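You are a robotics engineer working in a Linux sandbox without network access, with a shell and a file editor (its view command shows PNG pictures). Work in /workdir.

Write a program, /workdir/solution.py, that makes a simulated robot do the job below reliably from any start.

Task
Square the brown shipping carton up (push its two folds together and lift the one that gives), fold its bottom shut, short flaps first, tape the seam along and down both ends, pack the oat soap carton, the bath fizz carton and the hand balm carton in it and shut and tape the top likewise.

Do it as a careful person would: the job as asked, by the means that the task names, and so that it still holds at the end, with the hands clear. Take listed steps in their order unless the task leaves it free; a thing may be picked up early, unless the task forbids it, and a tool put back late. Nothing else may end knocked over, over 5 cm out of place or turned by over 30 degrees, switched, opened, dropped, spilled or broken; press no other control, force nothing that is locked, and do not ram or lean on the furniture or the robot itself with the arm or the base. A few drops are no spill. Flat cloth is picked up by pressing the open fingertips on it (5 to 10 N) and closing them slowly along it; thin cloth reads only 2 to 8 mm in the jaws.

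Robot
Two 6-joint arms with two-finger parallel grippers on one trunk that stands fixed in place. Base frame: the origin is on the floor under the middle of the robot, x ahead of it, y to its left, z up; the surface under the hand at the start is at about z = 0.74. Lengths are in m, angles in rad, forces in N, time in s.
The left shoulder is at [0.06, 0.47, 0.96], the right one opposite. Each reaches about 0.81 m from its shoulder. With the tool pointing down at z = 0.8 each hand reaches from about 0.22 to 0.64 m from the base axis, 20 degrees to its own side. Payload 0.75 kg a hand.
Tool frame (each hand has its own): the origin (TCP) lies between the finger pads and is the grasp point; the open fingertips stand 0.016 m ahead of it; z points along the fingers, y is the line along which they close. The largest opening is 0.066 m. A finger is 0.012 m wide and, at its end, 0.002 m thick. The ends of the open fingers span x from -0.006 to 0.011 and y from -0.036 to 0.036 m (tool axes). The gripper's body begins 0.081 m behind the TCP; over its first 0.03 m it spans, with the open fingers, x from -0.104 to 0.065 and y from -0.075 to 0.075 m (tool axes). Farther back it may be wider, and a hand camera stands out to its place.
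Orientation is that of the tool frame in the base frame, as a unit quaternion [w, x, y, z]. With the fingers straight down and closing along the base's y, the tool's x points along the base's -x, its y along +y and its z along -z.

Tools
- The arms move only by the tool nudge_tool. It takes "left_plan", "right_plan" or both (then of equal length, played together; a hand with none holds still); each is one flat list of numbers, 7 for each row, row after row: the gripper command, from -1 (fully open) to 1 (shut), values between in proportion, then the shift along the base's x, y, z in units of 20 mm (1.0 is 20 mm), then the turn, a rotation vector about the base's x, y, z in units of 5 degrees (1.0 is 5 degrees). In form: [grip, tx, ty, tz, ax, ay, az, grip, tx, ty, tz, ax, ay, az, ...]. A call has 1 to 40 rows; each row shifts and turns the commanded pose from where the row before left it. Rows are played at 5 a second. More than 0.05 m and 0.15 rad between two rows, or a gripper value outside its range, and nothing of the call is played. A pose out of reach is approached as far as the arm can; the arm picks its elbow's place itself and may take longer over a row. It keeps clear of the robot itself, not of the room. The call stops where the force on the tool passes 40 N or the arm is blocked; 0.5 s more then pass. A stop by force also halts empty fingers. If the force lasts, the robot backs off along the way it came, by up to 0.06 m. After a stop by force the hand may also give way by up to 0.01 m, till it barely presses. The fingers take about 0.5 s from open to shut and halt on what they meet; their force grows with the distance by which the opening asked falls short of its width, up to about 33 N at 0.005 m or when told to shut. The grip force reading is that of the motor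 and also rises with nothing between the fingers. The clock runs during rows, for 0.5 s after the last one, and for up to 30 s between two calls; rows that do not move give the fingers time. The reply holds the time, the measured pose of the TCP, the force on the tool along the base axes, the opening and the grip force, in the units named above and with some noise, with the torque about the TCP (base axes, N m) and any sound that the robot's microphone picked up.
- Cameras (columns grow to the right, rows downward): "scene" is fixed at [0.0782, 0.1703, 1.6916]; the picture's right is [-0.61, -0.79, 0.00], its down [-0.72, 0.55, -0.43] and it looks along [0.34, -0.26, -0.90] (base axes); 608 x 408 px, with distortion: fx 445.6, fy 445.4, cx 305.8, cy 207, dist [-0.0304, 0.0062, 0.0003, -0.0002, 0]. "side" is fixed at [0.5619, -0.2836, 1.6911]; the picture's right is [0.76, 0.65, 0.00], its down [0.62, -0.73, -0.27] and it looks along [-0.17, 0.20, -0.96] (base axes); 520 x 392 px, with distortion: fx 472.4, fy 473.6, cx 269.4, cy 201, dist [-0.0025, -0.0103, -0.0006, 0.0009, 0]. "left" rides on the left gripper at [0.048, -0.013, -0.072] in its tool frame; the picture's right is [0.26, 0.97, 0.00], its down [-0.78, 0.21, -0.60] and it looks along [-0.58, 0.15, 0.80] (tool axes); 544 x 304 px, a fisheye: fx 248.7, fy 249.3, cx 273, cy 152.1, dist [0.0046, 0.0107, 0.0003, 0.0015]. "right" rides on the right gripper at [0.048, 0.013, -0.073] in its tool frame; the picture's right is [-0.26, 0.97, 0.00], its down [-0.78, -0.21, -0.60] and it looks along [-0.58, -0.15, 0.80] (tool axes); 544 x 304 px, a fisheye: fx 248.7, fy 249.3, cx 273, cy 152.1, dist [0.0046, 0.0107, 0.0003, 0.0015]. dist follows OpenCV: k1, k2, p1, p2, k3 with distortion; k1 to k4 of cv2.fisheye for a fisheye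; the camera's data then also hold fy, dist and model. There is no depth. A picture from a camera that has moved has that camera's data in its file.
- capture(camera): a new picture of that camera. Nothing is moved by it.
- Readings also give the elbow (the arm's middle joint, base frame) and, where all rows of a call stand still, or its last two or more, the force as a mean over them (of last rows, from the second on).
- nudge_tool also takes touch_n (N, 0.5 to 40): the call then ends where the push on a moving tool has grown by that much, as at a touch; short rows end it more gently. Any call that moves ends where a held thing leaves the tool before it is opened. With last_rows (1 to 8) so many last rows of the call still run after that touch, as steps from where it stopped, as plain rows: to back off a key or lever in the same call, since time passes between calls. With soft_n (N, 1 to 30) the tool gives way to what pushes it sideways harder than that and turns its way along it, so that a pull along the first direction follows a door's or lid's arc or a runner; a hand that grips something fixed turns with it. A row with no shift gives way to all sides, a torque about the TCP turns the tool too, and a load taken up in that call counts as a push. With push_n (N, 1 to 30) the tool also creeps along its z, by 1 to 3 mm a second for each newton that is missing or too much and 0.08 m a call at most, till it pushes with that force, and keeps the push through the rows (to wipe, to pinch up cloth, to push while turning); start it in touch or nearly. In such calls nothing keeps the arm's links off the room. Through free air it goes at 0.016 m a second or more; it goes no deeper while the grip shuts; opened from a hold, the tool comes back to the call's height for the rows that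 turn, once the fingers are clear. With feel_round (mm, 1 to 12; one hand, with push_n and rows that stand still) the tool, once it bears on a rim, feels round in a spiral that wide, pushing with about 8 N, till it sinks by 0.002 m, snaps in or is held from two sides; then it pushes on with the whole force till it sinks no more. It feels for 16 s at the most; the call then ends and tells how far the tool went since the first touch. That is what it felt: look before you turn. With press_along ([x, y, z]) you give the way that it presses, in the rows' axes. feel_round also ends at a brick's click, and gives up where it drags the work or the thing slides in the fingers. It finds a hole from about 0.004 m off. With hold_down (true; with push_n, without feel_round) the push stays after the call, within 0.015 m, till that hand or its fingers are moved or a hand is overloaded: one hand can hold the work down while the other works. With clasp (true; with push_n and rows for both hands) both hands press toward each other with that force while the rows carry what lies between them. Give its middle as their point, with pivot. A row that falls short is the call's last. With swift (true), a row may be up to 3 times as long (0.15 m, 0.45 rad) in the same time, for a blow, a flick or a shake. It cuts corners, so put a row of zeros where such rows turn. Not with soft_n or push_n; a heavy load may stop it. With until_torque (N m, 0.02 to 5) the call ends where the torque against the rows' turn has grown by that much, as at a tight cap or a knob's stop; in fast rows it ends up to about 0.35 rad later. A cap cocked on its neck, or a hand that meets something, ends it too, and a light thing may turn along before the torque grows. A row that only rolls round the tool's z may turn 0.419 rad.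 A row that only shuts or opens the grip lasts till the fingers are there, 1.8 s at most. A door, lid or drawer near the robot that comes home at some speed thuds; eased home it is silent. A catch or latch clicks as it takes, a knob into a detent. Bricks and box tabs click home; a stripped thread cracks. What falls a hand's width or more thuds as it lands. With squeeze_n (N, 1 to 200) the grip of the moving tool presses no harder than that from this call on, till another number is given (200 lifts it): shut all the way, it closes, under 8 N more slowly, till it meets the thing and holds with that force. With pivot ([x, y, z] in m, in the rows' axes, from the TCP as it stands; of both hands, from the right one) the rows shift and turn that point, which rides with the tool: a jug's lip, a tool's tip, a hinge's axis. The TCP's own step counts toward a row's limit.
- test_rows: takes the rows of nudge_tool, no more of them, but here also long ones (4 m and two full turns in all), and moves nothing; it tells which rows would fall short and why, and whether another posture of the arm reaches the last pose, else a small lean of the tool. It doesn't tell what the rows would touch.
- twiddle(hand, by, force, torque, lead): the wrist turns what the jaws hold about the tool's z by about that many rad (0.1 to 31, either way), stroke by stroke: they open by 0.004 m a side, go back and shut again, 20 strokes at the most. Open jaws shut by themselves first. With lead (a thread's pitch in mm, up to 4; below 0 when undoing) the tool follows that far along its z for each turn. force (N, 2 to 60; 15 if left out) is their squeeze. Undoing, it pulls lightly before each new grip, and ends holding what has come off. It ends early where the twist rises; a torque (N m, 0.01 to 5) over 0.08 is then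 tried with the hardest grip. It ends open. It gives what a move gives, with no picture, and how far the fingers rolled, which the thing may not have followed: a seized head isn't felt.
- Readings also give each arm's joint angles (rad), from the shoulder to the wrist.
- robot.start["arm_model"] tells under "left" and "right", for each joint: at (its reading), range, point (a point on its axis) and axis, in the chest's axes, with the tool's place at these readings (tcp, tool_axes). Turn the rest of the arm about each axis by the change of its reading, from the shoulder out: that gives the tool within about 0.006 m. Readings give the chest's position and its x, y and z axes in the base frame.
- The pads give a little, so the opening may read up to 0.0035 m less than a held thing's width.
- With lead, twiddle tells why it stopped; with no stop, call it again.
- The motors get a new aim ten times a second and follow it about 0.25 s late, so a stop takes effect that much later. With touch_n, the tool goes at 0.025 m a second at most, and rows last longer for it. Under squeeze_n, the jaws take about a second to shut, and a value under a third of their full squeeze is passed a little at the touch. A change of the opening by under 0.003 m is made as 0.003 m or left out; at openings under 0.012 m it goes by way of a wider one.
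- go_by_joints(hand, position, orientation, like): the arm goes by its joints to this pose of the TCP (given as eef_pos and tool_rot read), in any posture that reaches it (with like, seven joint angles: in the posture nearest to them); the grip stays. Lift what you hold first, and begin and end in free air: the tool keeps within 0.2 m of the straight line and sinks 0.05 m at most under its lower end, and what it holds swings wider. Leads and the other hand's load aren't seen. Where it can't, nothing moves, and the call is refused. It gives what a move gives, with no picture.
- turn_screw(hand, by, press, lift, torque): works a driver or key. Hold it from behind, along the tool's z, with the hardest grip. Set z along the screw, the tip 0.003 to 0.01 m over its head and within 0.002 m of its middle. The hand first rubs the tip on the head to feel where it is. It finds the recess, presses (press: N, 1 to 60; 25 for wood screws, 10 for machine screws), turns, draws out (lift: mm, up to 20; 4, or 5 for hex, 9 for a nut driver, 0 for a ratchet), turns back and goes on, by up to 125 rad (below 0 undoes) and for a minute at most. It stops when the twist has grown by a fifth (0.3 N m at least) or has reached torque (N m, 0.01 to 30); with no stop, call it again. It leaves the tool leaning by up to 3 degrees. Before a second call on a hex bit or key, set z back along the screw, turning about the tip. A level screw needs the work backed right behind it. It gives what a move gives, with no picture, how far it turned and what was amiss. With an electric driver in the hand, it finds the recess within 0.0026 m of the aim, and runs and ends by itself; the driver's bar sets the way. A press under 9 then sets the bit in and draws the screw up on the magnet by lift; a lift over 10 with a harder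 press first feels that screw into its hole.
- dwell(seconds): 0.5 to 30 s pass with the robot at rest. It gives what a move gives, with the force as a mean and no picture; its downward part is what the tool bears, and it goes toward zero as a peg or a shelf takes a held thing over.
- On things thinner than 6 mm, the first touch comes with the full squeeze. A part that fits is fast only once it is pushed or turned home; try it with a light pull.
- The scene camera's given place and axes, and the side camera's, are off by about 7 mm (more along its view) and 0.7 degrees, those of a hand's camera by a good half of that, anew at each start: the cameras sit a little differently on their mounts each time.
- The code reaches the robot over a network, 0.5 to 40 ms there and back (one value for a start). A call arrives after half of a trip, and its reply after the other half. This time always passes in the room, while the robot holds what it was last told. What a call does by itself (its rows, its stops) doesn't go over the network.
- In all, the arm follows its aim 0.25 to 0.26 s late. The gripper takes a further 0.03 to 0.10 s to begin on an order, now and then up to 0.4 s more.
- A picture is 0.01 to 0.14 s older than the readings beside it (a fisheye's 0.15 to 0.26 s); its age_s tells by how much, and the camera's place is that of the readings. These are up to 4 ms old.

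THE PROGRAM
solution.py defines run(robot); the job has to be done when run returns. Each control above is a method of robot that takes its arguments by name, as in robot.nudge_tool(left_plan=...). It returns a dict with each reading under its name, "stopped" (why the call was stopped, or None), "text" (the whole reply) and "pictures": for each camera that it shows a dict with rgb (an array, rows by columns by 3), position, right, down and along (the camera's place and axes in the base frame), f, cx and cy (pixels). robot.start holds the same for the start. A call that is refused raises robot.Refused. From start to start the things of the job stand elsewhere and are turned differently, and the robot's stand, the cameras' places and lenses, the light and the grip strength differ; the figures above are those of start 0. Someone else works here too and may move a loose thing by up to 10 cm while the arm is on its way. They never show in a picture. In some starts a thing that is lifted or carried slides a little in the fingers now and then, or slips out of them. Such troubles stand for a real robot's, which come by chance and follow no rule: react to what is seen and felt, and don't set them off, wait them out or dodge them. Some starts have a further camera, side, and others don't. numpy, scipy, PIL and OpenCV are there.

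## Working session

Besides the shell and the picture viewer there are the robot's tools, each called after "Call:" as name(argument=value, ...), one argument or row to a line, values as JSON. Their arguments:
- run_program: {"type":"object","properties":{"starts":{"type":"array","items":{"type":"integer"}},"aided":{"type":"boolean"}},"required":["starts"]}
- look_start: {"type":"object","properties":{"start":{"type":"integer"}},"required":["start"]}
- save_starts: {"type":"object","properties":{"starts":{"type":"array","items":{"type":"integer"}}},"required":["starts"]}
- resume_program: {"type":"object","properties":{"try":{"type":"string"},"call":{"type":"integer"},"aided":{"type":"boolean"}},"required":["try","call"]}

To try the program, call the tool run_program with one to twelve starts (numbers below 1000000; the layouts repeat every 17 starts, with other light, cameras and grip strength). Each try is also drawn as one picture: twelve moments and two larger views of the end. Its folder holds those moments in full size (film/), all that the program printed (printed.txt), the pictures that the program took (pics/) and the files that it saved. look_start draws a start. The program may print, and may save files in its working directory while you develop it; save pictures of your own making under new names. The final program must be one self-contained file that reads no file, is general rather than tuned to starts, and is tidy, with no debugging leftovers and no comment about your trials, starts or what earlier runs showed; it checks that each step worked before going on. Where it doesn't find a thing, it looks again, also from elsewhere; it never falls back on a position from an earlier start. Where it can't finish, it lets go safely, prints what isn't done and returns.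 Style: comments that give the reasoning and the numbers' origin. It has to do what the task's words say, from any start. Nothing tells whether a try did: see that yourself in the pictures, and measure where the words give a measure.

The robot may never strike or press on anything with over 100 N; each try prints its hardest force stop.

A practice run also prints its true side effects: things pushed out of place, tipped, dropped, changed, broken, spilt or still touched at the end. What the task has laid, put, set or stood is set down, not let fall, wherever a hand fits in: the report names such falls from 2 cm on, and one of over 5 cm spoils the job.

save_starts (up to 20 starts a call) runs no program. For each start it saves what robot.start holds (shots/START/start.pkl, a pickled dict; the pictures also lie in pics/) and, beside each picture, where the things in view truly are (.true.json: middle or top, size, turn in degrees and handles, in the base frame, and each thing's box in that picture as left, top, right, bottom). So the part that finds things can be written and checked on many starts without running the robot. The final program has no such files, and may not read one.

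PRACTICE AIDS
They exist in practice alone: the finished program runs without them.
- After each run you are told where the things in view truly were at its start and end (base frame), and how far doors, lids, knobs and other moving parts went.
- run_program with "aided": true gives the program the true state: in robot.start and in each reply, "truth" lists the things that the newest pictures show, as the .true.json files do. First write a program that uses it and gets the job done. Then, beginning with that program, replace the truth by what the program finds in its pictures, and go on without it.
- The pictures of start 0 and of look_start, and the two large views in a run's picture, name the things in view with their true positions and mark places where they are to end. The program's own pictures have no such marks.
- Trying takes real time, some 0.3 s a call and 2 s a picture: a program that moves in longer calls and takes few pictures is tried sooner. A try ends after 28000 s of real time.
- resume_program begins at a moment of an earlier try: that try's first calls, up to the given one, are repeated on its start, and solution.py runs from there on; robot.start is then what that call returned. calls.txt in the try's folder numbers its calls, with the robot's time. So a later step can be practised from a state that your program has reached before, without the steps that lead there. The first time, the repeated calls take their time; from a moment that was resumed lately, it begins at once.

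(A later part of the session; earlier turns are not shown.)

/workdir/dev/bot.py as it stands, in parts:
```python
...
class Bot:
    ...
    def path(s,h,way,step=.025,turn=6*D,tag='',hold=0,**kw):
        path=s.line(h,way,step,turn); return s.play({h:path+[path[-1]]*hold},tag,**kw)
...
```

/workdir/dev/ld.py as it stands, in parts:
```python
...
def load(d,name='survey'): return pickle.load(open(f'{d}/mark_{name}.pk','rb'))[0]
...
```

```bash
cd /workdir && cat src/30_camera.py src/40_vision.py
```

```text
# ======================================================================================
# The hand cameras and their calibration
# ======================================================================================

class View:
    """A picture from a hand's camera, with the readings that tell where it was taken."""

    def __init__(self, rig, arm, rest=2):
        rig.move({arm: arm.aim}, rest=rest)  # the picture is up to 0.26 s older than the readings
        picture = rig.call("capture", camera=arm.name)["pictures"][arm.name]
        self.arm, self.rgb, self.dist = arm, picture["rgb"], picture["dist"]
        self.focal, self.centre = vec(picture["f"], picture["fy"]), vec(picture["cx"], picture["cy"])
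        self.angles, self.residue, self.gap = arm.angles, arm.residue, arm.gap
        self.place()
        self.develop()

    def develop(self):
        """Colours as logarithms, which shadows only shift, and a mask without the robot."""
        rgb = cv2.GaussianBlur(self.rgb.astype(np.float32), (0, 0), 0.8)
        red, green, blue = np.moveaxis(np.log(rgb + 12), -1, 0)
        # Wood, card and tape differ only in warmth; tint is whatever leads off that line.
        self.warmth = red - blue
        self.tint = red - green - 0.43 * self.warmth
        self.tones = np.dstack([(red + green + blue) / 3, 2.5 * self.warmth, 3 * self.tint])
        grey = (np.abs(self.tint) < 0.12) & (np.abs(self.warmth) < 0.2)
        dark = (rgb.max(-1) < np.where(grey, 105, 45)).astype(np.uint8)
        robot = cv2.morphologyEx(dark, cv2.MORPH_OPEN, np.ones((5, 5), np.uint8))
        self.clear = 1 - cv2.dilate(robot, np.ones((7, 7), np.uint8))

    def place(self):
        errors = self.arm.errors
        hand, mount = self.arm.links(self.angles + errors[:6])[0], MOUNT[self.arm.name]
        self.hand = Frame(hand.p + self.residue, hand.R)
        self.eye = self.hand @ Frame(mount.p + errors[6:9], turned(errors[9:12]) @ mount.R)

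    def spread(self, angle):
        """The fisheye's distortion factor at an angle off its axis."""
        return 1 + sum(k * angle ** (2 * n + 2) for n, k in enumerate(self.dist))

    def pixels(self, points):
        local = self.eye.local(points)
        out = length(local[..., :2]) + 1e-12
        angle = np.arctan2(out, local[..., 2])
        return local[..., :2] * (angle * self.spread(angle) / out)[..., None] * self.focal + self.centre

    def read(self, image, pixels):
        """What an image of this view holds at rows of pixels, and where that can be trusted."""
        x, y = np.moveaxis(pixels.astype(np.float32), -1, 0)
        return cv2.remap(image, x, y, cv2.INTER_LINEAR), cv2.remap(self.clear, x, y, cv2.INTER_NEAREST) > 0

    def bearings(self, pixels):
        """Unit rays in the camera's own axes."""
        flat = (pixels - self.centre) / self.focal
        angle = out = length(flat) + 1e-12
        for _ in range(6):
            angle = out / self.spread(angle)
        return np.concatenate([flat * (np.sin(angle) / out)[..., None], np.cos(angle)[..., None]], -1)


def looking(arm, eye, target, roll=0.0):
    """The aim that puts a hand's camera at `eye` with `target` in view above the fingers."""
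    mount = MOUNT[arm.name]
    sight = mount.R @ vec(0, -np.sin(14 * DEG), np.cos(14 * DEG))
    R = axes_from(target - eye, Rz(roll * DEG) @ -X - Z / 2) @ axes_from(sight, X).T
    return Aim(eye - R @ mount.p, R, WIDEST)


def features(views):
    """SIFT features of one camera's views, except on the fingers, which are dark in them all."""
    lit = np.percentile([v.rgb.max(-1) for v in views], 80, axis=0) > 95
    mask = cv2.erode(lit.astype(np.uint8), np.ones((9, 9), np.uint8))
    sift = cv2.SIFT_create(1500, contrastThreshold=0.015, enable_precise_upscale=True)
    found = []
    for view in views:
        points, looks = sift.detectAndCompute(cv2.cvtColor(view.rgb, cv2.COLOR_RGB2GRAY), mask)
        if len(points) > 10:
            found.append((view, view.bearings(np.array([p.pt for p in points])),
                          np.sqrt(looks / looks.sum(1, keepdims=True))))
    return found


def matches(first, second, gate, ratio):
    """Bearings of features that look alike and whose rays pass within `gate` rad of each other."""
    (a, bearings_a, looks_a), (b, bearings_b, looks_b) = first, second
    rays_a, rays_b, base = bearings_a @ a.eye.R.T, bearings_b @ b.eye.R.T, unit(b.eye.p - a.eye.p)
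    normals = unit(np.cross(base, rays_a))
    meet = ((np.abs(normals @ rays_b.T) < gate) & (np.cross(normals, base) @ rays_b.T > 0)
            & ((rays_a @ base)[:, None] > rays_b @ base - gate))
    unlike = np.sqrt(np.maximum(2 - 2 * np.where(meet, looks_a @ looks_b.T, 0), 0))
    rows = np.arange(len(unlike))
    best, second_best = np.argpartition(unlike, 1, axis=1)[:, :2].T
    good = ((unlike[rows, best] < np.minimum(0.42, ratio * unlike[rows, second_best]))
            & (unlike.argmin(0)[best] == rows))
    return bearings_a[good], bearings_b[best[good]]


def calibrate(rig, views):
    """Find both arms' errors from the rule that two rays to one feature must meet.

    The readings are off by degrees at the wrist, which is centimetres at the fingertips, but
    mostly as constant offsets of the joints. Returns the features' places.
    """
    found = [f for arm in rig.arms for f in features([v for v in views if v.arm is arm])]
    # How large the errors are expected to be, after the robot's description.
    prior = np.tile(np.repeat([1.2 * DEG, 3 * DEG, 0.0025, 0.3 * DEG, 0.004], 3), 2)

    def leverage(view):
        """How the camera's place and turn change with each of the 30 errors."""
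        own = np.hstack([view.arm.jacobian(view.angles + view.arm.errors[:6], view.eye.p),
                         np.kron(np.eye(2), view.hand.R), np.eye(6, 3)])
        return np.hstack([own * (view.arm is arm) for arm in rig.arms])

    # Each round matches anew within a narrower gate, and tolerates ever smaller misses (rad).
    for gate, ratio, tolerances in ((0.2, 0.72, np.geomspace(0.06, 0.004, 10)),
                                    (0.02, 0.75, np.geomspace(0.008, 0.003, 4)),
                                    (0.008, 0.8, np.geomspace(0.003, 0.002, 4))):
        pairs = [(a[0], b[0], *matches(a, b, gate, ratio)) for a, b in itertools.combinations(found, 2)
                 if length(a[0].eye.p - b[0].eye.p) > 0.03]
        pairs = [pair for pair in pairs if len(pair[2]) >= 5]
        if len(pairs) < len(views):
            raise Trouble("too few features to calibrate the arms")
        for tolerance in tolerances:
            errors = np.concatenate([arm.errors for arm in rig.arms])
            normal, slope, places = np.diag(prior ** -2), errors / prior ** 2, []
            levers = {view: leverage(view) for view in views}
            for first, second, a, b in pairs:
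                a, b, base = a @ first.eye.R.T, b @ second.eye.R.T, second.eye.p - first.eye.p
                na, nb, ab = np.cross(base, a), np.cross(base, b), np.cross(a, b)
                size = np.hypot(length(na), length(nb))[:, None]
                miss = (ab @ base)[:, None] / size
                by_base = ab - miss * (np.cross(a, na) + np.cross(b, nb)) / size
                by_a = np.cross(a, -nb - miss * np.cross(na, base) / size)
                by_b = np.cross(b, na - miss * np.cross(nb, base) / size)
                J = (np.hstack([-by_base, by_a]) @ levers[first] + np.hstack([by_base, by_b]) @ levers[second]) / size
                weighted = J / (1 + (miss / tolerance) ** 2) ** 2 / (3 * tolerance) ** 2
                normal, slope = normal + weighted.T @ J, slope + weighted.T @ miss[:, 0]
                sure = (np.abs(miss[:, 0]) < tolerance) & (length(ab) > 0.15)
                places.append((first.eye.p + a * ((nb * ab).sum(1) / length(ab) ** 2)[:, None])[sure])
            rig.left.errors, rig.right.errors = np.split(errors - np.linalg.solve(normal, slope), 2)
            for view in views:
                view.place()
    return np.vstack(places)


# Camera place, spot looked at on the table, and roll in degrees. The set swings every joint
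# widely, as the calibration needs, and stays 0.16 m above the table. It shows the goods
# (left), the carton (middle) and the tape gun (right) from at least three sides each.
SURVEY = {
    "left": ((0.21, 0.34, 1.16, 0.43, 0.19, 70), (0.28, 0.39, 0.98, 0.47, -0.16, 80),
             (0.45, 0.40, 0.99, 0.49, -0.06, 30), (0.25, 0.31, 0.96, 0.51, -0.20, -70),
             (0.32, 0.11, 0.98, 0.46, -0.22, -70), (0.35, 0.07, 1.03, 0.51, -0.16, -70),
             (0.39, -0.04, 1.11, 0.45, -0.21, 80), (0.38, 0.03, 1.11, 0.41, 0.13, 60),
             (0.30, 0.18, 1.16, 0.46, 0.16, -70)),
    "right": ((0.35, -0.04, 1.01, 0.47, -0.07, 10), (0.35, -0.15, 1.03, 0.49, -0.13, 80),
              (0.41, -0.13, 1.09, 0.53, -0.72, -70), (0.37, -0.27, 1.16, 0.57, -0.62, -50),
              (0.22, -0.28, 1.03, 0.50, -0.14, -80), (0.21, -0.35, 0.99, 0.52, -0.12, -80),
              (0.21, -0.53, 0.96, 0.55, -0.20, 80), (0.23, -0.60, 0.99, 0.49, -0.05, -30),
              (0.38, -0.60, 1.22, 0.53, -0.46, -70))}


def survey(rig, scatter=0.0):
    """Look round with each hand in turn; `scatter` varies the places for a second round."""
    views = []
    for arm in rig.right, rig.left:
        rig.park(rig.other(arm))
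        for *eye, x, y, roll in SURVEY[arm.name]:
            eye = eye + scatter * rig.random.uniform((-1, -1, 0), (0, 1, 1))
            rig.travel({arm: (looking(arm, eye, vec(x, y, TABLE), roll), 1)})
            views.append(View(rig, arm))
    return views
# ======================================================================================
# Finding known shapes in pictures. A shape is an array of parallelograms, four corners
# each: their borders are the edges to look for, and they hide what lies behind them.
# ======================================================================================

def plate(corner, first, second):
    return corner + np.array([0 * first, first, first + second, second])


def line(start, end):
    return np.array([start, end, end, start], float)


def cuboid(size, middle=(0, 0, 0)):
    sides = np.diag(size)
    return np.array([plate(middle - sides.sum(0) / 2 + far * sides[k], sides[k - 1], sides[k - 2])
                     for k in range(3) for far in (0, 1)])


def ring(radius, middle):
    points = middle + radius * Rz(np.linspace(0, 2 * np.pi, 25)) @ X
    return np.array([line(a, b) for a, b in zip(points, points[1:])])


def edges_of(shape):
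    return np.stack([shape, np.roll(shape, -1, 1)], 2).reshape(-1, 2, 3)


def stations(shape, spacing):
    """Evenly spaced spots on the shape's distinct edges: which edge, and how far along it."""
    edges = edges_of(shape)
    spans = length(edges[:, 1] - edges[:, 0])
    distinct = np.unique(edges.mean(1).round(4), axis=0, return_index=True)[1]
    counts = [(k, max(1, int(spans[k] / spacing))) for k in distinct if spans[k] > 0.002]
    return (np.concatenate([np.full(n, k) for k, n in counts]),
            np.concatenate([0.06 + 0.88 * (np.arange(n) + 0.5) / n for _, n in counts]))


def points_on(shape, which, part):
    start, end = np.moveaxis(edges_of(shape)[which], 1, 0)
    return start + (end - start) * part[:, None], unit(end - start)


def hidden(eye, points, shape):
    """Which points lie more than 3 mm behind one of the shape's plates."""
    corner, first, second = shape[:, 0], shape[:, 1] - shape[:, 0], shape[:, 3] - shape[:, 0]
    normal, rays = np.cross(first, second), points - eye
    part = ((corner - eye) * normal).sum(1) / (rays @ normal.T + 1e-15)
    hit = eye + part[..., None] * rays[:, None] - corner
    behind = (part > 0) & ((1 - part) * length(rays)[:, None] > 0.003)
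    for across in np.cross(second, normal), np.cross(normal, first):
        share = (hit * across).sum(2) / (length(normal) ** 2 + 1e-15)
        behind &= np.abs(share - 0.5) < 0.49
    return behind.any(1)


def edge_candidates(view, image, points, tangents, reach):
    """Look across each point's edge, `reach` pixels either way, for steps in the image.

    Returns the unit normals in the picture, the steps' offsets and weights, and which points
    could be looked at.
    """
    pixels = view.pixels(points)
    along = view.pixels(points + 0.001 * tangents) - pixels
    normals = unit(along[:, ::-1] * (1, -1) + 1e-9)
    offsets = np.arange(-reach - 1.5, reach + 1.6, 0.5)
    across = pixels[:, None] + normals[:, None] * offsets[:, None]
    strips, valid = zip(*(view.read(image, across + k * normals[:, None, ::-1] * (1, -1)) for k in (-2, 0, 2)))
    strip, valid = np.atleast_3d(np.mean(strips, 0)), np.all(valid, 0)
    steps = length(strip[:, 4:] - strip[:, :-4]) * (valid[:, 4:] & valid[:, :-4])
    before, step, after = steps[:, :-2], steps[:, 1:-1], steps[:, 2:]
    peak = (step >= before) & (step > after) & (before > 0) & (after > 0)
    refined = offsets[3:-3] + 0.25 * peak * (before - after) / np.minimum(before - 2 * step + after, -1e-6)
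    # Steps under 0.04 are grain; above 0.2 they all count much the same.
    weights = peak * np.clip((step - 0.04) / (step + 0.1), 0, 1)
    return normals, refined, weights, valid[:, len(offsets) // 2] & (length(along) > 0.15)


def fit(shape_at, guess, spread, images, reaches=(12, 8, 5, 3, 2.5), behind=()):
    """Adjust the numbers of `shape_at(*numbers)` until its edges lie on those in the images.

    `spread` is how far off each guess may be, `images` maps views to what is searched in them,
    and `behind` holds further plates that block the sight. Returns the numbers, the share of
    the visible edges that was found, and the numbers' uncertainty.
    """
    numbers, spread = np.array(guess, float), np.array(spread, float)
    for reach in reaches:
        shape = shape_at(*numbers)
        spots = stations(shape, 0.007)
        points, tangents = points_on(shape, *spots)
        nudged = np.array([points_on(shape_at(*(numbers + 0.001 * step)), *spots)[0] for step in np.diag(spread)])
        rows = []
        for view, image in images.items():
            seen = ~hidden(view.eye.p, points, np.array([*shape, *behind])) & (view.eye.local(points)[:, 2] > 0.02)
            if seen.any():
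                normals, offsets, weights, usable = edge_candidates(view, image, points[seen], tangents[seen], reach)
                J = ((view.pixels(nudged[:, seen]) - view.pixels(points[seen])) * normals).sum(2).T / 0.001
                if usable.any():
                    rows.append((J[usable], offsets[usable], weights[usable]))
        if not rows:
            return numbers, 0.0, spread
        J, offsets, weights = map(np.vstack, zip(*rows))
        change = np.zeros(len(numbers))
        for blur in np.geomspace(0.6 * reach, max(0.8, 0.2 * reach), 6):
            likely = weights * np.exp(-0.5 * ((offsets - (J @ change)[:, None]) / blur) ** 2)
            weighted = J.T / (likely.sum(1) + 0.15) / (2 * blur) ** 2
            normal = weighted * likely.sum(1) @ J + np.eye(len(numbers))
            change = np.linalg.solve(normal, weighted @ (likely * offsets).sum(1) - (numbers - guess) / spread)
        numbers = numbers + change * spread
    found = (likely.max(1) > 0.15).sum() / (len(likely) + 10)
    return numbers, found, spread * np.sqrt(np.diag(np.linalg.inv(normal)))


def tones(views):
    return {view: view.tones for view in views}


def level_grid(middle, reach, height, cell):
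    steps = np.arange(-round(reach / cell), round(reach / cell) + 1) * cell
    return np.stack(np.broadcast_arrays(middle[0] + steps[:, None], middle[1] + steps, height), -1)


def likely_places(shape, views, middle, reach, yaws, count=4):
    """The best (x, y, yaw) for a shape on the table, by trying all within `reach` of `middle`.

    The pictures are laid onto the plane of each level edge. A step there counts for the shape
    if it runs the edge's way, and against it if it runs across, so that clutter cancels.
    """
    cell = 0.003
    points, tangents = points_on(shape, *stations(shape, 0.015))
    level = np.abs(tangents[:, 2]) < 0.1
    points, tangents = points[level], tangents[level]
    span = 2 * round(reach / cell) + 1
    margin = int(length(points[:, :2]).max() / cell) + 1
    heights, layers = (points[:, 2] / 0.008).round(), {}
    for height in set(heights):
        grid = level_grid(middle, reach + margin * cell, TABLE + points[heights == height, 2].mean(), cell)
        total, seen = np.zeros(grid.shape[:2]), 1
        for view in views:
            image, valid = view.read(cv2.GaussianBlur(view.tones, (0, 0), 1), view.pixels(grid))
            valid = cv2.erode(valid.astype(np.uint8), np.ones((3, 3), np.uint8))
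            slope = np.gradient(image, axis=0) + 1j * np.gradient(image, axis=1)
            total, seen = total + valid * (slope ** 2).sum(2) / (length(slope) ** 2 + 0.04 ** 2), seen + valid
        layers[height] = gaussian_filter(total / seen, 1.2)
    scores = np.zeros((len(yaws), span, span))
    for score, yaw in zip(scores, yaws):
        cells = (points @ Rz(yaw).T / cell).round().astype(int) + margin
        turns = np.exp(-2j * (np.arctan2(tangents[:, 1], tangents[:, 0]) + yaw))
        for (i, j, _), turn, height in zip(cells, turns, heights):
            score -= (layers[height][i:i + span, j:j + span] * turn).real
    peaks = np.argwhere(scores == maximum_filter(scores, (5, 9, 9)))
    best = peaks[np.argsort(-scores[tuple(peaks.T)])[:count]]
    return [(*(middle[:2] + (peak[1:] - span // 2) * cell), yaws[peak[0]]) for peak in best]


# Each colour is a set of conditions on warmth and tint, met where they are above zero.
COLOURS = {"yellow": lambda w, t: (-0.11 - t, (w - 0.3) / 2, t + 0.43 * w + 0.12),
           "purple": lambda w, t: (t - 0.13, 0.05 - w),
           "teal": lambda w, t: ((-0.35 - w) / 2, -0.15 - t),
           "red": lambda w, t: ((t - 0.25) / 2, (w - 0.5) / 2),
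           "orange": lambda w, t: ((w - 0.75) / 2, t + 0.17)}


def painted(views, colour):
    """For each view an image that is 1 on the colour and 0 elsewhere, with the print filled in."""
    return {view: cv2.morphologyEx(np.clip(np.min(COLOURS[colour](view.warmth, view.tint), 0) / 0.12 + 0.5, 0, 1),
                                   cv2.MORPH_CLOSE, np.ones((5, 5), np.uint8)) for view in views}


def patches(images, middle, reach, height):
    """Patches of a level plane on which most views show the colour, largest first."""
    grid = level_grid(middle, reach, height, 0.004)
    votes, seen = np.zeros(grid.shape[:2]), 0.3
    for view, image in images.items():
        colour, valid = view.read(image, view.pixels(grid))
        valid = valid * unit(view.eye.p - grid)[..., 2] ** 2  # steep views tell the most
        votes, seen = votes + valid * colour, seen + valid
    count, labels = cv2.connectedComponents((votes / seen > 0.5).astype(np.uint8))
    return sorted((grid[labels == k] for k in range(1, count) if (labels == k).sum() > 25), key=len, reverse=True)
```

```bash
cd /workdir && ls runs | tail -8 && W=230 ./st 064_start13 112 175
```

```text
059_start8
060_start8
061_start8
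062_start8
063_start8
064_start0
064_start13
064_start2
   find lying n2 (0.06,) found 0.75 at [425 -147] -104.6 off [-0 1] -0.2 truth [6 -0] -0.6 h1.7 skew 0.3 flaps [0 0 0 0] 0.2s
#115 ca peek:47 t155   C[0.427, -0.142, 0.742] y-104 t0 bB0 bT0 bW90 fB0 lB0 lT0 lW90 rB-0 rT-0 rW90 bath[0.432, 0.166, 0.768] y-63 t0 hand[0.501, 0.207, 0.765] y-63 t0 oat [0.352, 0.143, 0.764] y-63 t0
STEP standing it on its top roll wall 135s
   confirm lying found 0.81 off [-0.2 0.1] -0.1 truth [6 -0] -0.8
#124 nu shift:1353 t165 l[0.458 -0.023 0.826] e[0 1 1][0 -0 -0] F[-4 3 1] w0 | r[0.392 -0.274 0.824] e[-0 -2 -1][-0 0 0] F[0 -0 1] w0 
#125 nu shift:1354 t167 r[0.391 -0.272 0.823] e[-2 0 -2][-0 0 -0] F[0 -0 0] w0 
#126 nu shift:1355 t169 l[0.444 -0.049 0.819] e[2 4 -6][0 0 0] F[4 -4 -1] w0 | r[0.396 -0.276 0.825] e[0 1 0][0 0 0] F[-1 -1 2] w0 
#127 nu shift:1356 t171 l[0.450 -0.014 0.898] e[-0 -0 -7][1 1 0] F[1 1 -2] w0 | r[0.389 -0.314 0.905] e[1 1 0][-0 0 -0] F[-0 0 -1] w0 
   find lying n2 (0.06,) found 0.69 at [424 -153] -103.2 off [-12 2] -1.5 truth [6 -0] -1.2 h0.4 skew 7.0 flaps [0 0 0 0] 0.2s
   confirm lying found 0.72 off [-1.0 -1.0] 0.2 truth [5 -1] -1.0
#144 nu shift:1353 t189 l[0.448 -0.039 0.827] e[-1 -2 2][0 -0 -0] F[-4 3 0] w0 | r[0.391 -0.290 0.825] e[-0 -2 -0][0 -0 -0] F[0 -0 1] w0 
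#145 nu shift:1354 t190 l[0.451 -0.039 0.827] e[2 -1 2][-0 -1 -0] F[0 0 1] w0 | r[0.390 -0.289 0.825] e[-1 -0 -0][-0 1 -0] F[-2 -1 0] w0 
#146 nu shift:1355 t193 l[0.447 -0.063 0.824] e[4 4 -1][0 0 0] F[-2 2 1] w0 | r[0.396 -0.289 0.824] e[-1 1 -1][-0 0 0] F[0 -0 -0] w0 
#147 nu shift:1356 t195 l[0.454 -0.025 0.893] e[3 2 -12][0 1 0] F[0 -0 -2] w0 | r[0.390 -0.328 0.902] e[1 1 -3][-1 0 0] F[0 1 -1] w0 
   find lying n2 (0.06,) found 0.72 at [424 -167] -101.7 off [0 1] 0.0 truth [6 -1] -0.7 h0.9 skew 7.6 flaps [0 0 0 0] 0.2s
   confirm lying found 0.82 off [-1.5 2.8] -0.0 truth [5 2] -0.7
#166 nu roll:1531 t217 l[0.430 -0.048 0.822] e[-1 -1 0][-0 -0 -0] F[-3 3 2] w0 | r[0.378 -0.299 0.821] e[-0 0 -1][-0 0 0] F[-1 -1 2] w0 
#167 nu roll:1532 t218 l[0.431 -0.048 0.821] e[0 -1 -1][0 0 0] F[-2 1 1] w0 
#168 nu roll:1533 t221 l[0.429 -0.062 0.821] e[1 -0 3][0 -0 0] F[0 9 2] w0 | r[0.380 -0.284 0.818] e[-1 0 -1][-0 0 0] F[-3 -8 2] w0 
#169 nu roll:1534 t227 l[0.405 -0.078 0.899] e[-22 -17 13][-1 -0 -2] F[-6 6 7] w0 | r[0.376 -0.276 0.896] e[-6 9 9][2 -0 2] F[-7 -7 18] w0 
#170 nu roll:1535 t231 l[0.440 -0.009 0.979] e[2 3 -7][1 1 0] F[3 -2 -2] w0 | r[0.370 -0.334 0.985] e[-2 -0 -1][-0 0 -0] F[-0 -0 -2] w0 
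```

```bash
cd /workdir && grep -n "^STEP\|^MARK\|PRINT" runs/064_start2/log.txt | cut -c1-140; grep -n " roll:" runs/064_start2/log.txt | cut -c1-230;  grep -n " roll:" runs/064_start0/log.txt | cut -c1-230
```

```text
1:STEP finding the things take_stock wall 0s
71:MARK 68 call 68
72:STEP squaring the carton up square wall 62s
131:MARK 122 call 122
132:STEP standing it on its top roll wall 144s
165:MARK 151 call 151
166:STEP closing its bottom close wall 176s
294:PRINT Trouble while closing its bottom: the hands have no room there
296:MARK 269 call 269
297:STEP closing its bottom recover wall 292s
320:MARK 283 call 283
321:STEP closing its bottom close wall 306s
485:MARK 433 call 433
521:MARK 465 call 465
546:MARK 486 call 486
587:MARK 524 call 524
622:MARK 557 call 557
623:STEP turning it over roll wall 670s
715:PRINT Trouble while turning it over: cannot find the carton
717:MARK 642 call 642
718:STEP packing the oat soap carton recover wall 786s
754:PRINT Trouble while packing the oat soap carton: cannot find the carton
756:MARK 662 call 662
757:STEP packing the oat soap carton recover wall 816s
793:PRINT Trouble while packing the oat soap carton: cannot find the carton
795:MARK 682 call 682
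143:#132 nu roll:1531 t179 l[0.321 -0.101 0.822] e[-1 -1 -0][0 0 -0] F[-0 1 1] w0 | r[0.382 -0.350 0.822] e[-0 1 0][-0 -0 0] F[-2 1 1] w0 
144:#133 nu roll:1533 t181 l[0.324 -0.115 0.819] e[-2 0 0][0 0 -0] F[-3 12 -0] w0 | r[0.379 -0.338 0.818] e[0 -1 -1][-0 -0 -0] F[3 -10 1] w0 
145:#134 nu roll:1534 t188 l[0.326 -0.115 0.897] e[1 -0 10][-1 -0 0] F[-4 13 8] w0 | r[0.379 -0.338 0.890] e[1 -2 4][0 0 -1] F[1 -10 8] w0 
146:#135 nu roll:1535 t192 l[0.315 -0.066 0.981] e[1 0 -6][0 0 -0] F[1 -3 -2] w0 | r[0.390 -0.386 0.983] e[-0 -1 -3][-0 0 -0] F[1 0 -2] w0 
679:#609 nu roll:1531 t859 l[0.366 -0.127 0.832] e[-1 -0 1][-0 -0 -0] F[-2 3 2] w0 | r[0.359 -0.385 0.831] e[-2 -1 -1][-0 0 0] F[-1 -0 2] w0 
680:#610 nu roll:1532 t860 l[0.367 -0.127 0.831] e[0 0 -0][0 -0 -0] F[-1 1 1] w0 | r[0.362 -0.384 0.830] e[2 0 -1][-0 -0 -0] F[-0 0 1] w0 
681:#611 nu roll:1532 t861 r[0.360 -0.384 0.831] e[-1 0 -1][0 0 0] F[-1 0 -1] w0 
682:#612 nu roll:1533 t863 l[0.370 -0.140 0.829] e[4 1 1][0 -0 0] F[0 9 0] w0 | r[0.360 -0.369 0.830] e[-1 0 1][0 -0 0] F[0 -10 2] w0 
683:#613 nu roll:1534 t871 l[0.367 -0.140 0.848] e[1 2 -15][1 1 0] F[2 4 -4] w0 | r[0.360 -0.368 0.862] e[-1 1 -0][0 0 0] F[-1 -7 -1] w0 
684:#614 nu roll:1534 t875 l[0.369 -0.141 0.832] e[2 0 2][-0 -0 0] F[-2 11 2] w0 | r[0.363 -0.371 0.830] e[2 -2 -1][-0 0 -0] F[-1 -9 0] w0 
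685:#615 nu roll:1535 t879 l[0.369 -0.090 0.921] e[2 1 -9][1 0 1] F[2 -3 -2] w0 | r[0.359 -0.419 0.931] e[-1 0 0][0 1 0] F[-1 0 -2] w0 
139:#128 nu roll:1531 t175 l[0.333 0.042 0.819] e[-1 1 -3][1 0 -0] F[-1 2 2] w0 | r[0.360 -0.215 0.821] e[-1 -1 -1][-0 -0 0] F[-1 -0 2] w0 
140:#129 nu roll:1532 t176 l[0.333 0.041 0.823] e[-1 -1 1][-0 -0 -0] F[-1 1 1] w0 
141:#130 nu roll:1532 t177 l[0.335 0.041 0.820] e[1 -0 -2][0 -0 0] F[0 -0 -2] w0 
142:#131 nu roll:1533 t180 l[0.337 0.027 0.819] e[1 0 0][0 0 0] F[-2 9 0] w0 | r[0.359 -0.200 0.818] e[-1 -0 -0][-0 -0 0] F[-1 -8 1] w0 
143:#132 nu roll:1534 t186 l[0.335 0.027 0.887] e[-1 0 1][-0 0 -0] F[-2 11 2] w0 | r[0.357 -0.199 0.884] e[-3 0 -2][-0 1 0] F[-1 -9 2] w0 
144:#133 nu roll:1535 t190 l[0.332 0.077 0.986] e[1 1 -1][0 0 0] F[2 -1 -2] w0 | r[0.364 -0.251 0.984] e[-1 -2 -2][-0 0 0] F[-1 1 -2] w0 
575:#509 nu roll:1531 t773 l[0.342 -0.016 0.830] e[-0 -0 -2][0 -0 -0] F[-1 1 2] w0 | r[0.377 -0.270 0.831] e[-0 0 -1][-0 -0 -0] F[-2 -1 0] w0 
576:#510 nu roll:1532 t775 l[0.342 -0.016 0.830] e[0 -0 -1][0 0 0] F[-0 1 -0] w0 
577:#511 nu roll:1533 t777 l[0.344 -0.030 0.830] e[-0 0 2][-0 0 0] F[-2 9 1] w0 | r[0.377 -0.256 0.828] e[2 0 -1][-0 -0 -0] F[4 -9 0] w0 
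578:#512 nu roll:1534 t784 l[0.343 -0.029 0.855] e[-1 1 -8][1 1 0] F[0 5 -3] w0 | r[0.374 -0.255 0.860] e[-1 1 -3][-0 0 0] F[3 -7 -3] w0 
579:#513 nu roll:1534 t789 l[0.345 -0.028 0.831] e[1 2 1][-0 0 0] F[-2 10 2] w0 | r[0.374 -0.254 0.830] e[-1 1 -0][-0 -0 0] F[-2 -6 4] w0 
580:#514 nu roll:1535 t792 l[0.337 0.020 0.927] e[-0 1 -3][0 1 0] F[2 -1 -1] w0 | r[0.382 -0.306 0.928] e[-0 -1 -2][-0 0 0] F[-1 0 -1] w0 
```

```bash
cd /workdir && for s in 0 2 13; do echo start $s; grep " ca peek" runs/064_start$s/log.txt | sed 's/ bath.*//; s/ hand.*//; s/ oat.*//' | cut -c1-170; done; echo; grep -o "^#[0-9]* \|lW[0-9]*" runs/064_start2/log.txt | paste -sd' ' | grep -o "#[0-9]*  lW[0-9]*" | awk '{if($2!=p)printf "%s%s ",$1,$2; p=$2}'; echo;  grep -o "^#[0-9]* \|lW[0-9]*" runs/064_start0/log.txt | paste -sd' ' | grep -o "#[0-9]*  lW[0-9]*" | awk '{if($2!=p)printf "%s%s ",$1,$2; p=$2}'; echo; grep -o "^#[0-9]* \|lW[0-9]*" runs/064_start13/log.txt | paste -sd' ' | grep -o "#[0-9]*  lW[0-9]*" | awk '{if($2!=p)printf "%s%s ",$1,$2; p=$2}'; cat runs/064_start0/printed.txt | tail -20
```

```text
start 0
#68 ca peek:47 t66   bB0 bT0 bW178 fB0 fT0 lB0 lT0 lW2 rB-0 rW2
#116 ca peek:47 t159   C[0.363, -0.088, 0.742] y-85 t0 bB0 bT0 bW90 fB0 lB0 lT0 lW90 rB-0 rT-0 rW90
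#144 ca peek:47 t202   C[0.267, -0.096, 0.866] y-85 t90 bB0 bT0 bW90 fB0 fT1 lB0 lT0 lW90 rB-0 rT-0 rW90
#322 ca peek:47 t479   C[0.311, -0.206, 0.866] y-32 t90 bB90 bT-0 bW92 fB90 fT1 lB91 lT0 lW88 rB92 rT-0 rW88
#336 ca peek:47 t490   C[0.311, -0.206, 0.866] y-32 t90 bB90 bT-0 bW92 fB90 fT1 lB91 lT0 lW88 rB92 rT-0 rW88
#477 ca peek:47 t721   C[0.301, -0.207, 0.866] y-35 t90 bB90 bT0 bW92 fB90 fT1 lB91 lT0 lW88 rB92 rT-0 rW88
#525 ca peek:47 t804   C[0.439, -0.13, 0.792] y-82 t90 bB90 bT1 bW92 fT0 lB90 lT0 lW88 rB90 rT0 rW88
#567 ca peek:47 t862   C[0.441, -0.142, 0.792] y-82 t90 bB90 bT1 bW92 fB90 fT0 lB90 lT0 lW88 rT0 rW88
#609 ca peek:47 t916   C[0.441, -0.14, 0.792] y-82 t90 bB90 bT1 bW92 fB90 fT0 lB90 lT-1 lW88 rT0 rW88
#613 ca peek:47 t919   C[0.441, -0.14, 0.792] y-82 t90 bB90 bT1 bW92 fB90 fT0 lB90 lT-1 lW88 rB90 rT0 rW88
#637 ca peek:47 t950   C[0.441, -0.14, 0.792] y-82 t90 bB90 bT1 bW92 fB90 fT0 lB90 lT-1 lW88 rT0 rW88
#677 ca peek:47 t1001   C[0.441, -0.14, 0.792] y-82 t90 bB90 bT1 bW92 fB90 fT0 lB90 lT-1 lW88 rB90 rT-1 rW88
#681 ca peek:47 t1005   C[0.441, -0.14, 0.792] y-82 t90 bB90 bT1 bW92 fB90 fT0 lB90 lT-1 lW88 rB90 rT-1 rW88
#704 ca peek:47 t1034   C[0.441, -0.14, 0.792] y-82 t90 bB90 bT1 bW92 fB90 fT0 lB90 lT-1 lW88 rT-1 rW88
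#745 ca peek:47 t1084   C[0.441, -0.14, 0.792] y-82 t90 bB90 bT1 bW92 fB90 fT0 lB90 lT-1 lW88 rT-1 rW88
#749 ca peek:47 t1087   C[0.441, -0.14, 0.792] y-82 t90 bB90 bT1 bW92 fB90 fT0 lB90 lT-1 lW88 rB90 rT-1 rW88
#897 ca peek:47 t1340   C[0.353, 0.001, 0.792] y-38 t90 bB90 bT90 bW92 fB90 fT90 lB90 lT90 lW88 rT90 rW88
#930 ca peek:47 t1384   C[0.353, 0.001, 0.792] y-38 t90 bB90 bT90 bW92 fB90 fT90 lB90 lT90 lW88 rT90 rW88
#987 ca peek:47 t1489   C[0.426, -0.049, 0.792] y-37 t90 bB90 bT91 bW92 fB90 fT91 lB90 lT98 lW88 rT106 rW88
#1003 ca peek:47 t1506   C[0.426, -0.05, 0.792] y-37 t90 bB90 bT90 bW92 fB90 fT90 lB90 lT90 lW88 rT90 rW88
#1109 ca peek:47 t1692   C[0.345, 0.036, 0.792] y-32 t90 bB90 bT90 bW92 fB90 fT90 lB90 lT90 lW88 rT90 rW88
start 2
#68 ca peek:47 t67   bB0 bT0 bW178 fB0 fT0 lB0 lT0 lW2
#122 ca peek:47 t166   C[0.366, -0.224, 0.742] y-77 t0 bB0 bT0 bW90 fB0 lB-0 lT0 lW90 rB-0 rT-0 rW90
#151 ca peek:47 t208   C[0.383, -0.217, 0.866] y-77 t90 bB0 bW94 fB0 fT1 lB-0 lT-0 lW86 rB-0 rT0 rW86
#269 ca peek:47 t359   C[0.295, -0.242, 0.866] y-31 t90 bB0 bT1 bW93 fB0 lB8 lT-0 lW87 rB1 rT0 rW87
#283 ca peek:47 t371   C[0.295, -0.242, 0.866] y-31 t90 bB0 bT1 bW93 fB0 fT0 lB8 lT-0 lW87 rB1 rT0 rW87
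#557 ca peek:47 t767   C[0.3, -0.24, 0.866] y-30 t90 bB90 bW92 fB90 fT2 lB92 lT-0 lW88 rB91 rT0 rW88
#642 ca peek:47 t908   C[0.38, -0.256, 0.895] y-96 t180 bB90 bT1 bW92 fB90 fT-1 lB90 lT1 lW88 rT1 rW88
#662 ca peek:47 t931   C[0.38, -0.256, 0.895] y-96 t180 bB90 bT1 bW92 fB90 fT-1 lB90 lT1 lW88 rB90 rT1 rW88
#682 ca peek:47 t961   C[0.38, -0.256, 0.895] y-96 t180 bB90 bT1 bW92 fB90 fT-1 lB90 lT1 lW88 rT1 rW88
start 13
#69 ca peek:47 t69   bB0 bT0 bW178 fB0 lB0 lW2 rB-0 rW2
#115 ca peek:47 t155   C[0.427, -0.142, 0.742] y-104 t0 bB0 bT0 bW90 fB0 lB0 lT0 lW90 rB-0 rT-0 rW90
#193 ca peek:47 t256   C[0.432, -0.148, 0.742] y-102 t0 bB0 bT0 bW108 fB0 lB0 lT0 lW72 rB-0 rT-0 rW72
#213 ca peek:47 t279   C[0.432, -0.148, 0.742] y-102 t0 bB0 bT0 bW108 fB0 lB0 lT0 lW72 rB-0 rT-0 rW72
#233 ca peek:47 t306   C[0.432, -0.148, 0.742] y-102 t0 bB0 bT0 bW108 fB0 fT0 lB0 lT0 lW72 rB-0 rT-0 rW72
#253 ca peek:47 t335   C[0.432, -0.148, 0.742] y-102 t0 bB0 bT0 bW108 fT0 lB0 lT0 lW72 rB-0 rT-0 rW72

#8lW2 #117lW90 #139lW86 #171lW85 #192lW83 #216lW88 #243lW89 #263lW87 #333lW90 #379lW87 #430lW88 
#8lW2 #111lW90 #160lW85 #188lW88 
#9lW2 #110lW90 #131lW82 #174lW72 [#271 t405] While taping: the right hand does not bear on what it should
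[#274 t413] While taping: something holds the right hand back
[#321 t479] Trouble while closing its bottom: the tape does not cover the seam and both ends
[#859 t1263] While taping: the right hand does not bear on what it should
[#860 t1266] While taping: the right hand does not bear on what it should
[#863 t1275] While taping: the right hand does not bear on what it should
[#896 t1340] Trouble while closing its top: the tape was not heard to be cut
[#986 t1489] Trouble while closing its top: stopped in row 8 (right hand): the force on the tool passed its limit at 41 N (the readings are from after the stop); the commanded pose is now the measured one
[#1072 t1616] While taping: the right hand does not bear on what it should
[#1073 t1619] While taping: the right hand does not bear on what it should
[#1076 t1628] While taping: the right hand does not bear on what it should
[#1079 t1641] While taping: the right hand does not bear on what it should
[#1108 t1692] Trouble while closing its top: the tape was not heard to be cut
stopped at 1109
calls 1109 t 1692 wall 1776
```

```bash
cd /workdir && python3 -c "
import json
d=json.load(open('start0/pics/000_scene.true.json')) if __import__('os').path.exists('start0/pics/000_scene.true.json') else None
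print(d)
" | cut -c1-2500; ls shots | head -30; ls shots/0 shots/0/pics 2>/dev/null; W=200 ./st 064_start0 245 330 | grep -v "trim\|bear"
```

```text
None
0
1
10
11
12
13
14
15
16
2
3
4
5
6
7
8
9
shots/0:
pics
start.pkl

shots/0/pics:
000_left.json
000_left.png
000_left.true.json
000_right.json
000_right.png
000_right.true.json
000_scene.json
000_scene.png
000_scene.true.json
000_side.json
000_side.png
000_side.true.json
   grip [49.6 3.7 1.3 -1.2]
DID fetch_gun
   grip [50.1 3.6 1.3 -1.1]
#251 nu run_tape:1805 t360 r[0.507 -0.213 1.045] e[0 2 -2][0 0 -0] F[4 1 -3] w22 
#252 nu run_tape:1806 t361 r[0.506 -0.216 1.045] e[-2 -2 -2][-0 0 0] F[2 1 -5] w22 
#253 nu run_tape:1806 t362 r[0.506 -0.215 1.044] e[-1 -1 -2][-0 0 0] F[2 -0 -4] w22 
#254 nu lead:1792 t365 r[0.484 -0.200 1.049] e[-9 4 -1][0 1 1] F[6 -2 -6] w22  heard: rip
#255 nu lead:1792 t368 r[0.484 -0.197 1.100] e[-7 10 5][1 0 1] F[4 -2 -5] w22  heard: rip
#256 nu lead:1794 t369 r[0.485 -0.198 1.096] e[-6 11 2][1 0 0] F[7 -1 -3] w22 
#257 nu lead:1792 t370 r[0.484 -0.198 1.118] e[-7 11 4][1 0 -0] F[-1 -0 -6] w22 
#258 nu lead:1794 t372 r[0.485 -0.199 1.113] e[-5 10 -1][1 0 -0] F[3 2 -3] w22 
#259 nu lead:1792 t373 r[0.477 -0.198 1.112] e[7 -3 -3][0 -1 0] F[5 0 -1] w22 
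#260 nu lead:1794 t374 r[0.474 -0.197 1.112] e[6 -3 -3][-0 -2 0] F[6 0 0] w22  heard: rip
#261 nu lead:1794 t376 r[0.460 -0.184 1.115] e[-11 14 0][1 -1 -0] F[3 1 1] w22 
#262 nu lead:1792 t377 r[0.461 -0.184 1.114] e[-8 13 2][1 -1 -0] F[2 1 13] w22 
#264 nu lead:1792 t382 r[0.410 -0.154 1.113] e[-17 11 1][0 0 -0] F[3 1 5] w22  heard: rip, rip
#266 nu lead:1792 t385 l[0.315 -0.112 0.958] e[2 2 -1][1 0 -0] F[1 -1 -2] w66 
#267 nu lead:1792 t388 l[0.404 -0.025 0.978] e[2 3 1][0 -0 0] F[-4 3 -0] w66 
#268 nu lead:1792 t392 r[0.348 -0.117 1.112] e[-20 12 1][1 1 -0] F[2 1 5] w22  heard: rip, rip
#269 nu lead:1792 t396 r[0.281 -0.080 1.108] e[-23 8 -4][-0 1 1] F[1 0 -2] w22  heard: rip, rip
#270 nu lead:1792 t403 r[0.163 -0.008 1.066] e[-25 6 -16][1 2 -2] F[0 -3 -5] w22 
#271 nu lead:1792 t405 r[0.148 0.002 1.054] e[-25 8 -16][2 2 -1] F[2 -3 -4] w22 
#272 nu lead:1792 t410 l[0.370 -0.096 0.926] e[-1 -1 7][-0 -0 -0] F[-1 4 22] w66 
#274 nu lead:1792 t413 r[0.132 0.011 1.053] e[-28 10 -18][2 3 -1] F[1 -3 -4] w22 
PRINT While taping: something holds the right hand back
#275 nu lead:1792 t414 r[0.121 0.020 1.062] e[-17 8 -0][1 0 0] F[1 -4 -5] w22 
#276 nu lead:1794 t416 r[0.139 0.012 1.055] e[1 -3 -5][0 0 -0] F[-1 4 -4] w22 
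#277 nu lead:1792 t418 r[0.141 0.009 1.040] e[2 -3 -1][1 0 -0] F[-0 -1 -3] w22 
#278 nu lead:1792 t420 r[0.151 0.006 1.006] e[10 -9 1][-0 -0 -1] F[-2 2 -2] w22  heard: rip
#279 nu lead:1792 t422 r[0.159 0.001 1.007] e[11 -9 -3][-0 -1 -1] F[-4 6 -5] w22 
#280 nu lead:1792 t423 r[0.165 -0.003 1.013] e[11 -10 -3][-1 -1 -1] F[-3 6 -4] w22 
#281 nu lead:1792 t424 r[0.173 -0.006 1.019] e[12 -9 -3][-1 -1 -2] F[-3 5 -5] w22 
#282 nu lead:1792 t426 r[0.178 -0.011 1.024] e[11 -9 -3][-0 -1 -1] F[-4 7 -4] w22  heard: snap
#283 nu lead:1792 t430 r[0.174 -0.010 1.149] e[5 -4 -1][-0 -1 -0] F[0 1 -5] w22 
#284 nu lead:1792 t433 l[0.368 -0.093 0.967] e[-4 1 -2][1 0 -1] F[0 -0 -2] w66 
DID run_tape
#291 nu return_gun:1740 t443 r[0.442 -0.496 0.899] e[0 -0 1][-0 -0 -0] F[0 0 -2] w22 
#292 nu return_gun:1741 t445 r[0.436 -0.496 0.822] e[3 -0 3][-0 -1 -0] F[-3 -0 -1] w22 
#293 nu return_gun:1743 t449 r[0.428 -0.496 0.753] e[-0 1 0][0 0 0] F[-5 -1 21] w22 
#294 nu return_gun:1747 t450 r[0.426 -0.495 0.748] e[-2 1 -5][0 0 0] F[1 0 1] w50 
#295 nu return_gun:1748 t452 r[0.425 -0.494 0.837] e[-3 3 -5][0 1 0] F[0 -0 -2] w50 
   find bottom up n2 (0.06,) found 0.70 at [357 -139] -31.7 off [10 2] 0.1 truth [3 5] 0.3 h0.7 skew 1.4 flaps [90 90 92 91] 0.5s
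PRINT Trouble while closing its bottom: the tape does not cover the seam and both ends
#322 ca peek:47 t479   C[0.311, -0.206, 0.866] y-32 t90 bB90 bT-0 bW92 fB90 fT1 lB91 lT0 lW88 rB92 rT-0 rW88 bath[0.377, 0.212, 0.768] y67 t0 hand[0.301, 0.239, 0.765] y67 t0 oat [0.446, 0.166, 0.764]
STEP closing its bottom recover wall 438s
#323 nu back_off:2065 t480 l[0.231 -0.030 1.044] e[-0 -0 -4][0 0 0] F[3 -4 2] w66 | r[0.488 -0.260 1.044] e[-0 -2 1][-0 -0 0] F[-3 -1 -1] w66 
```

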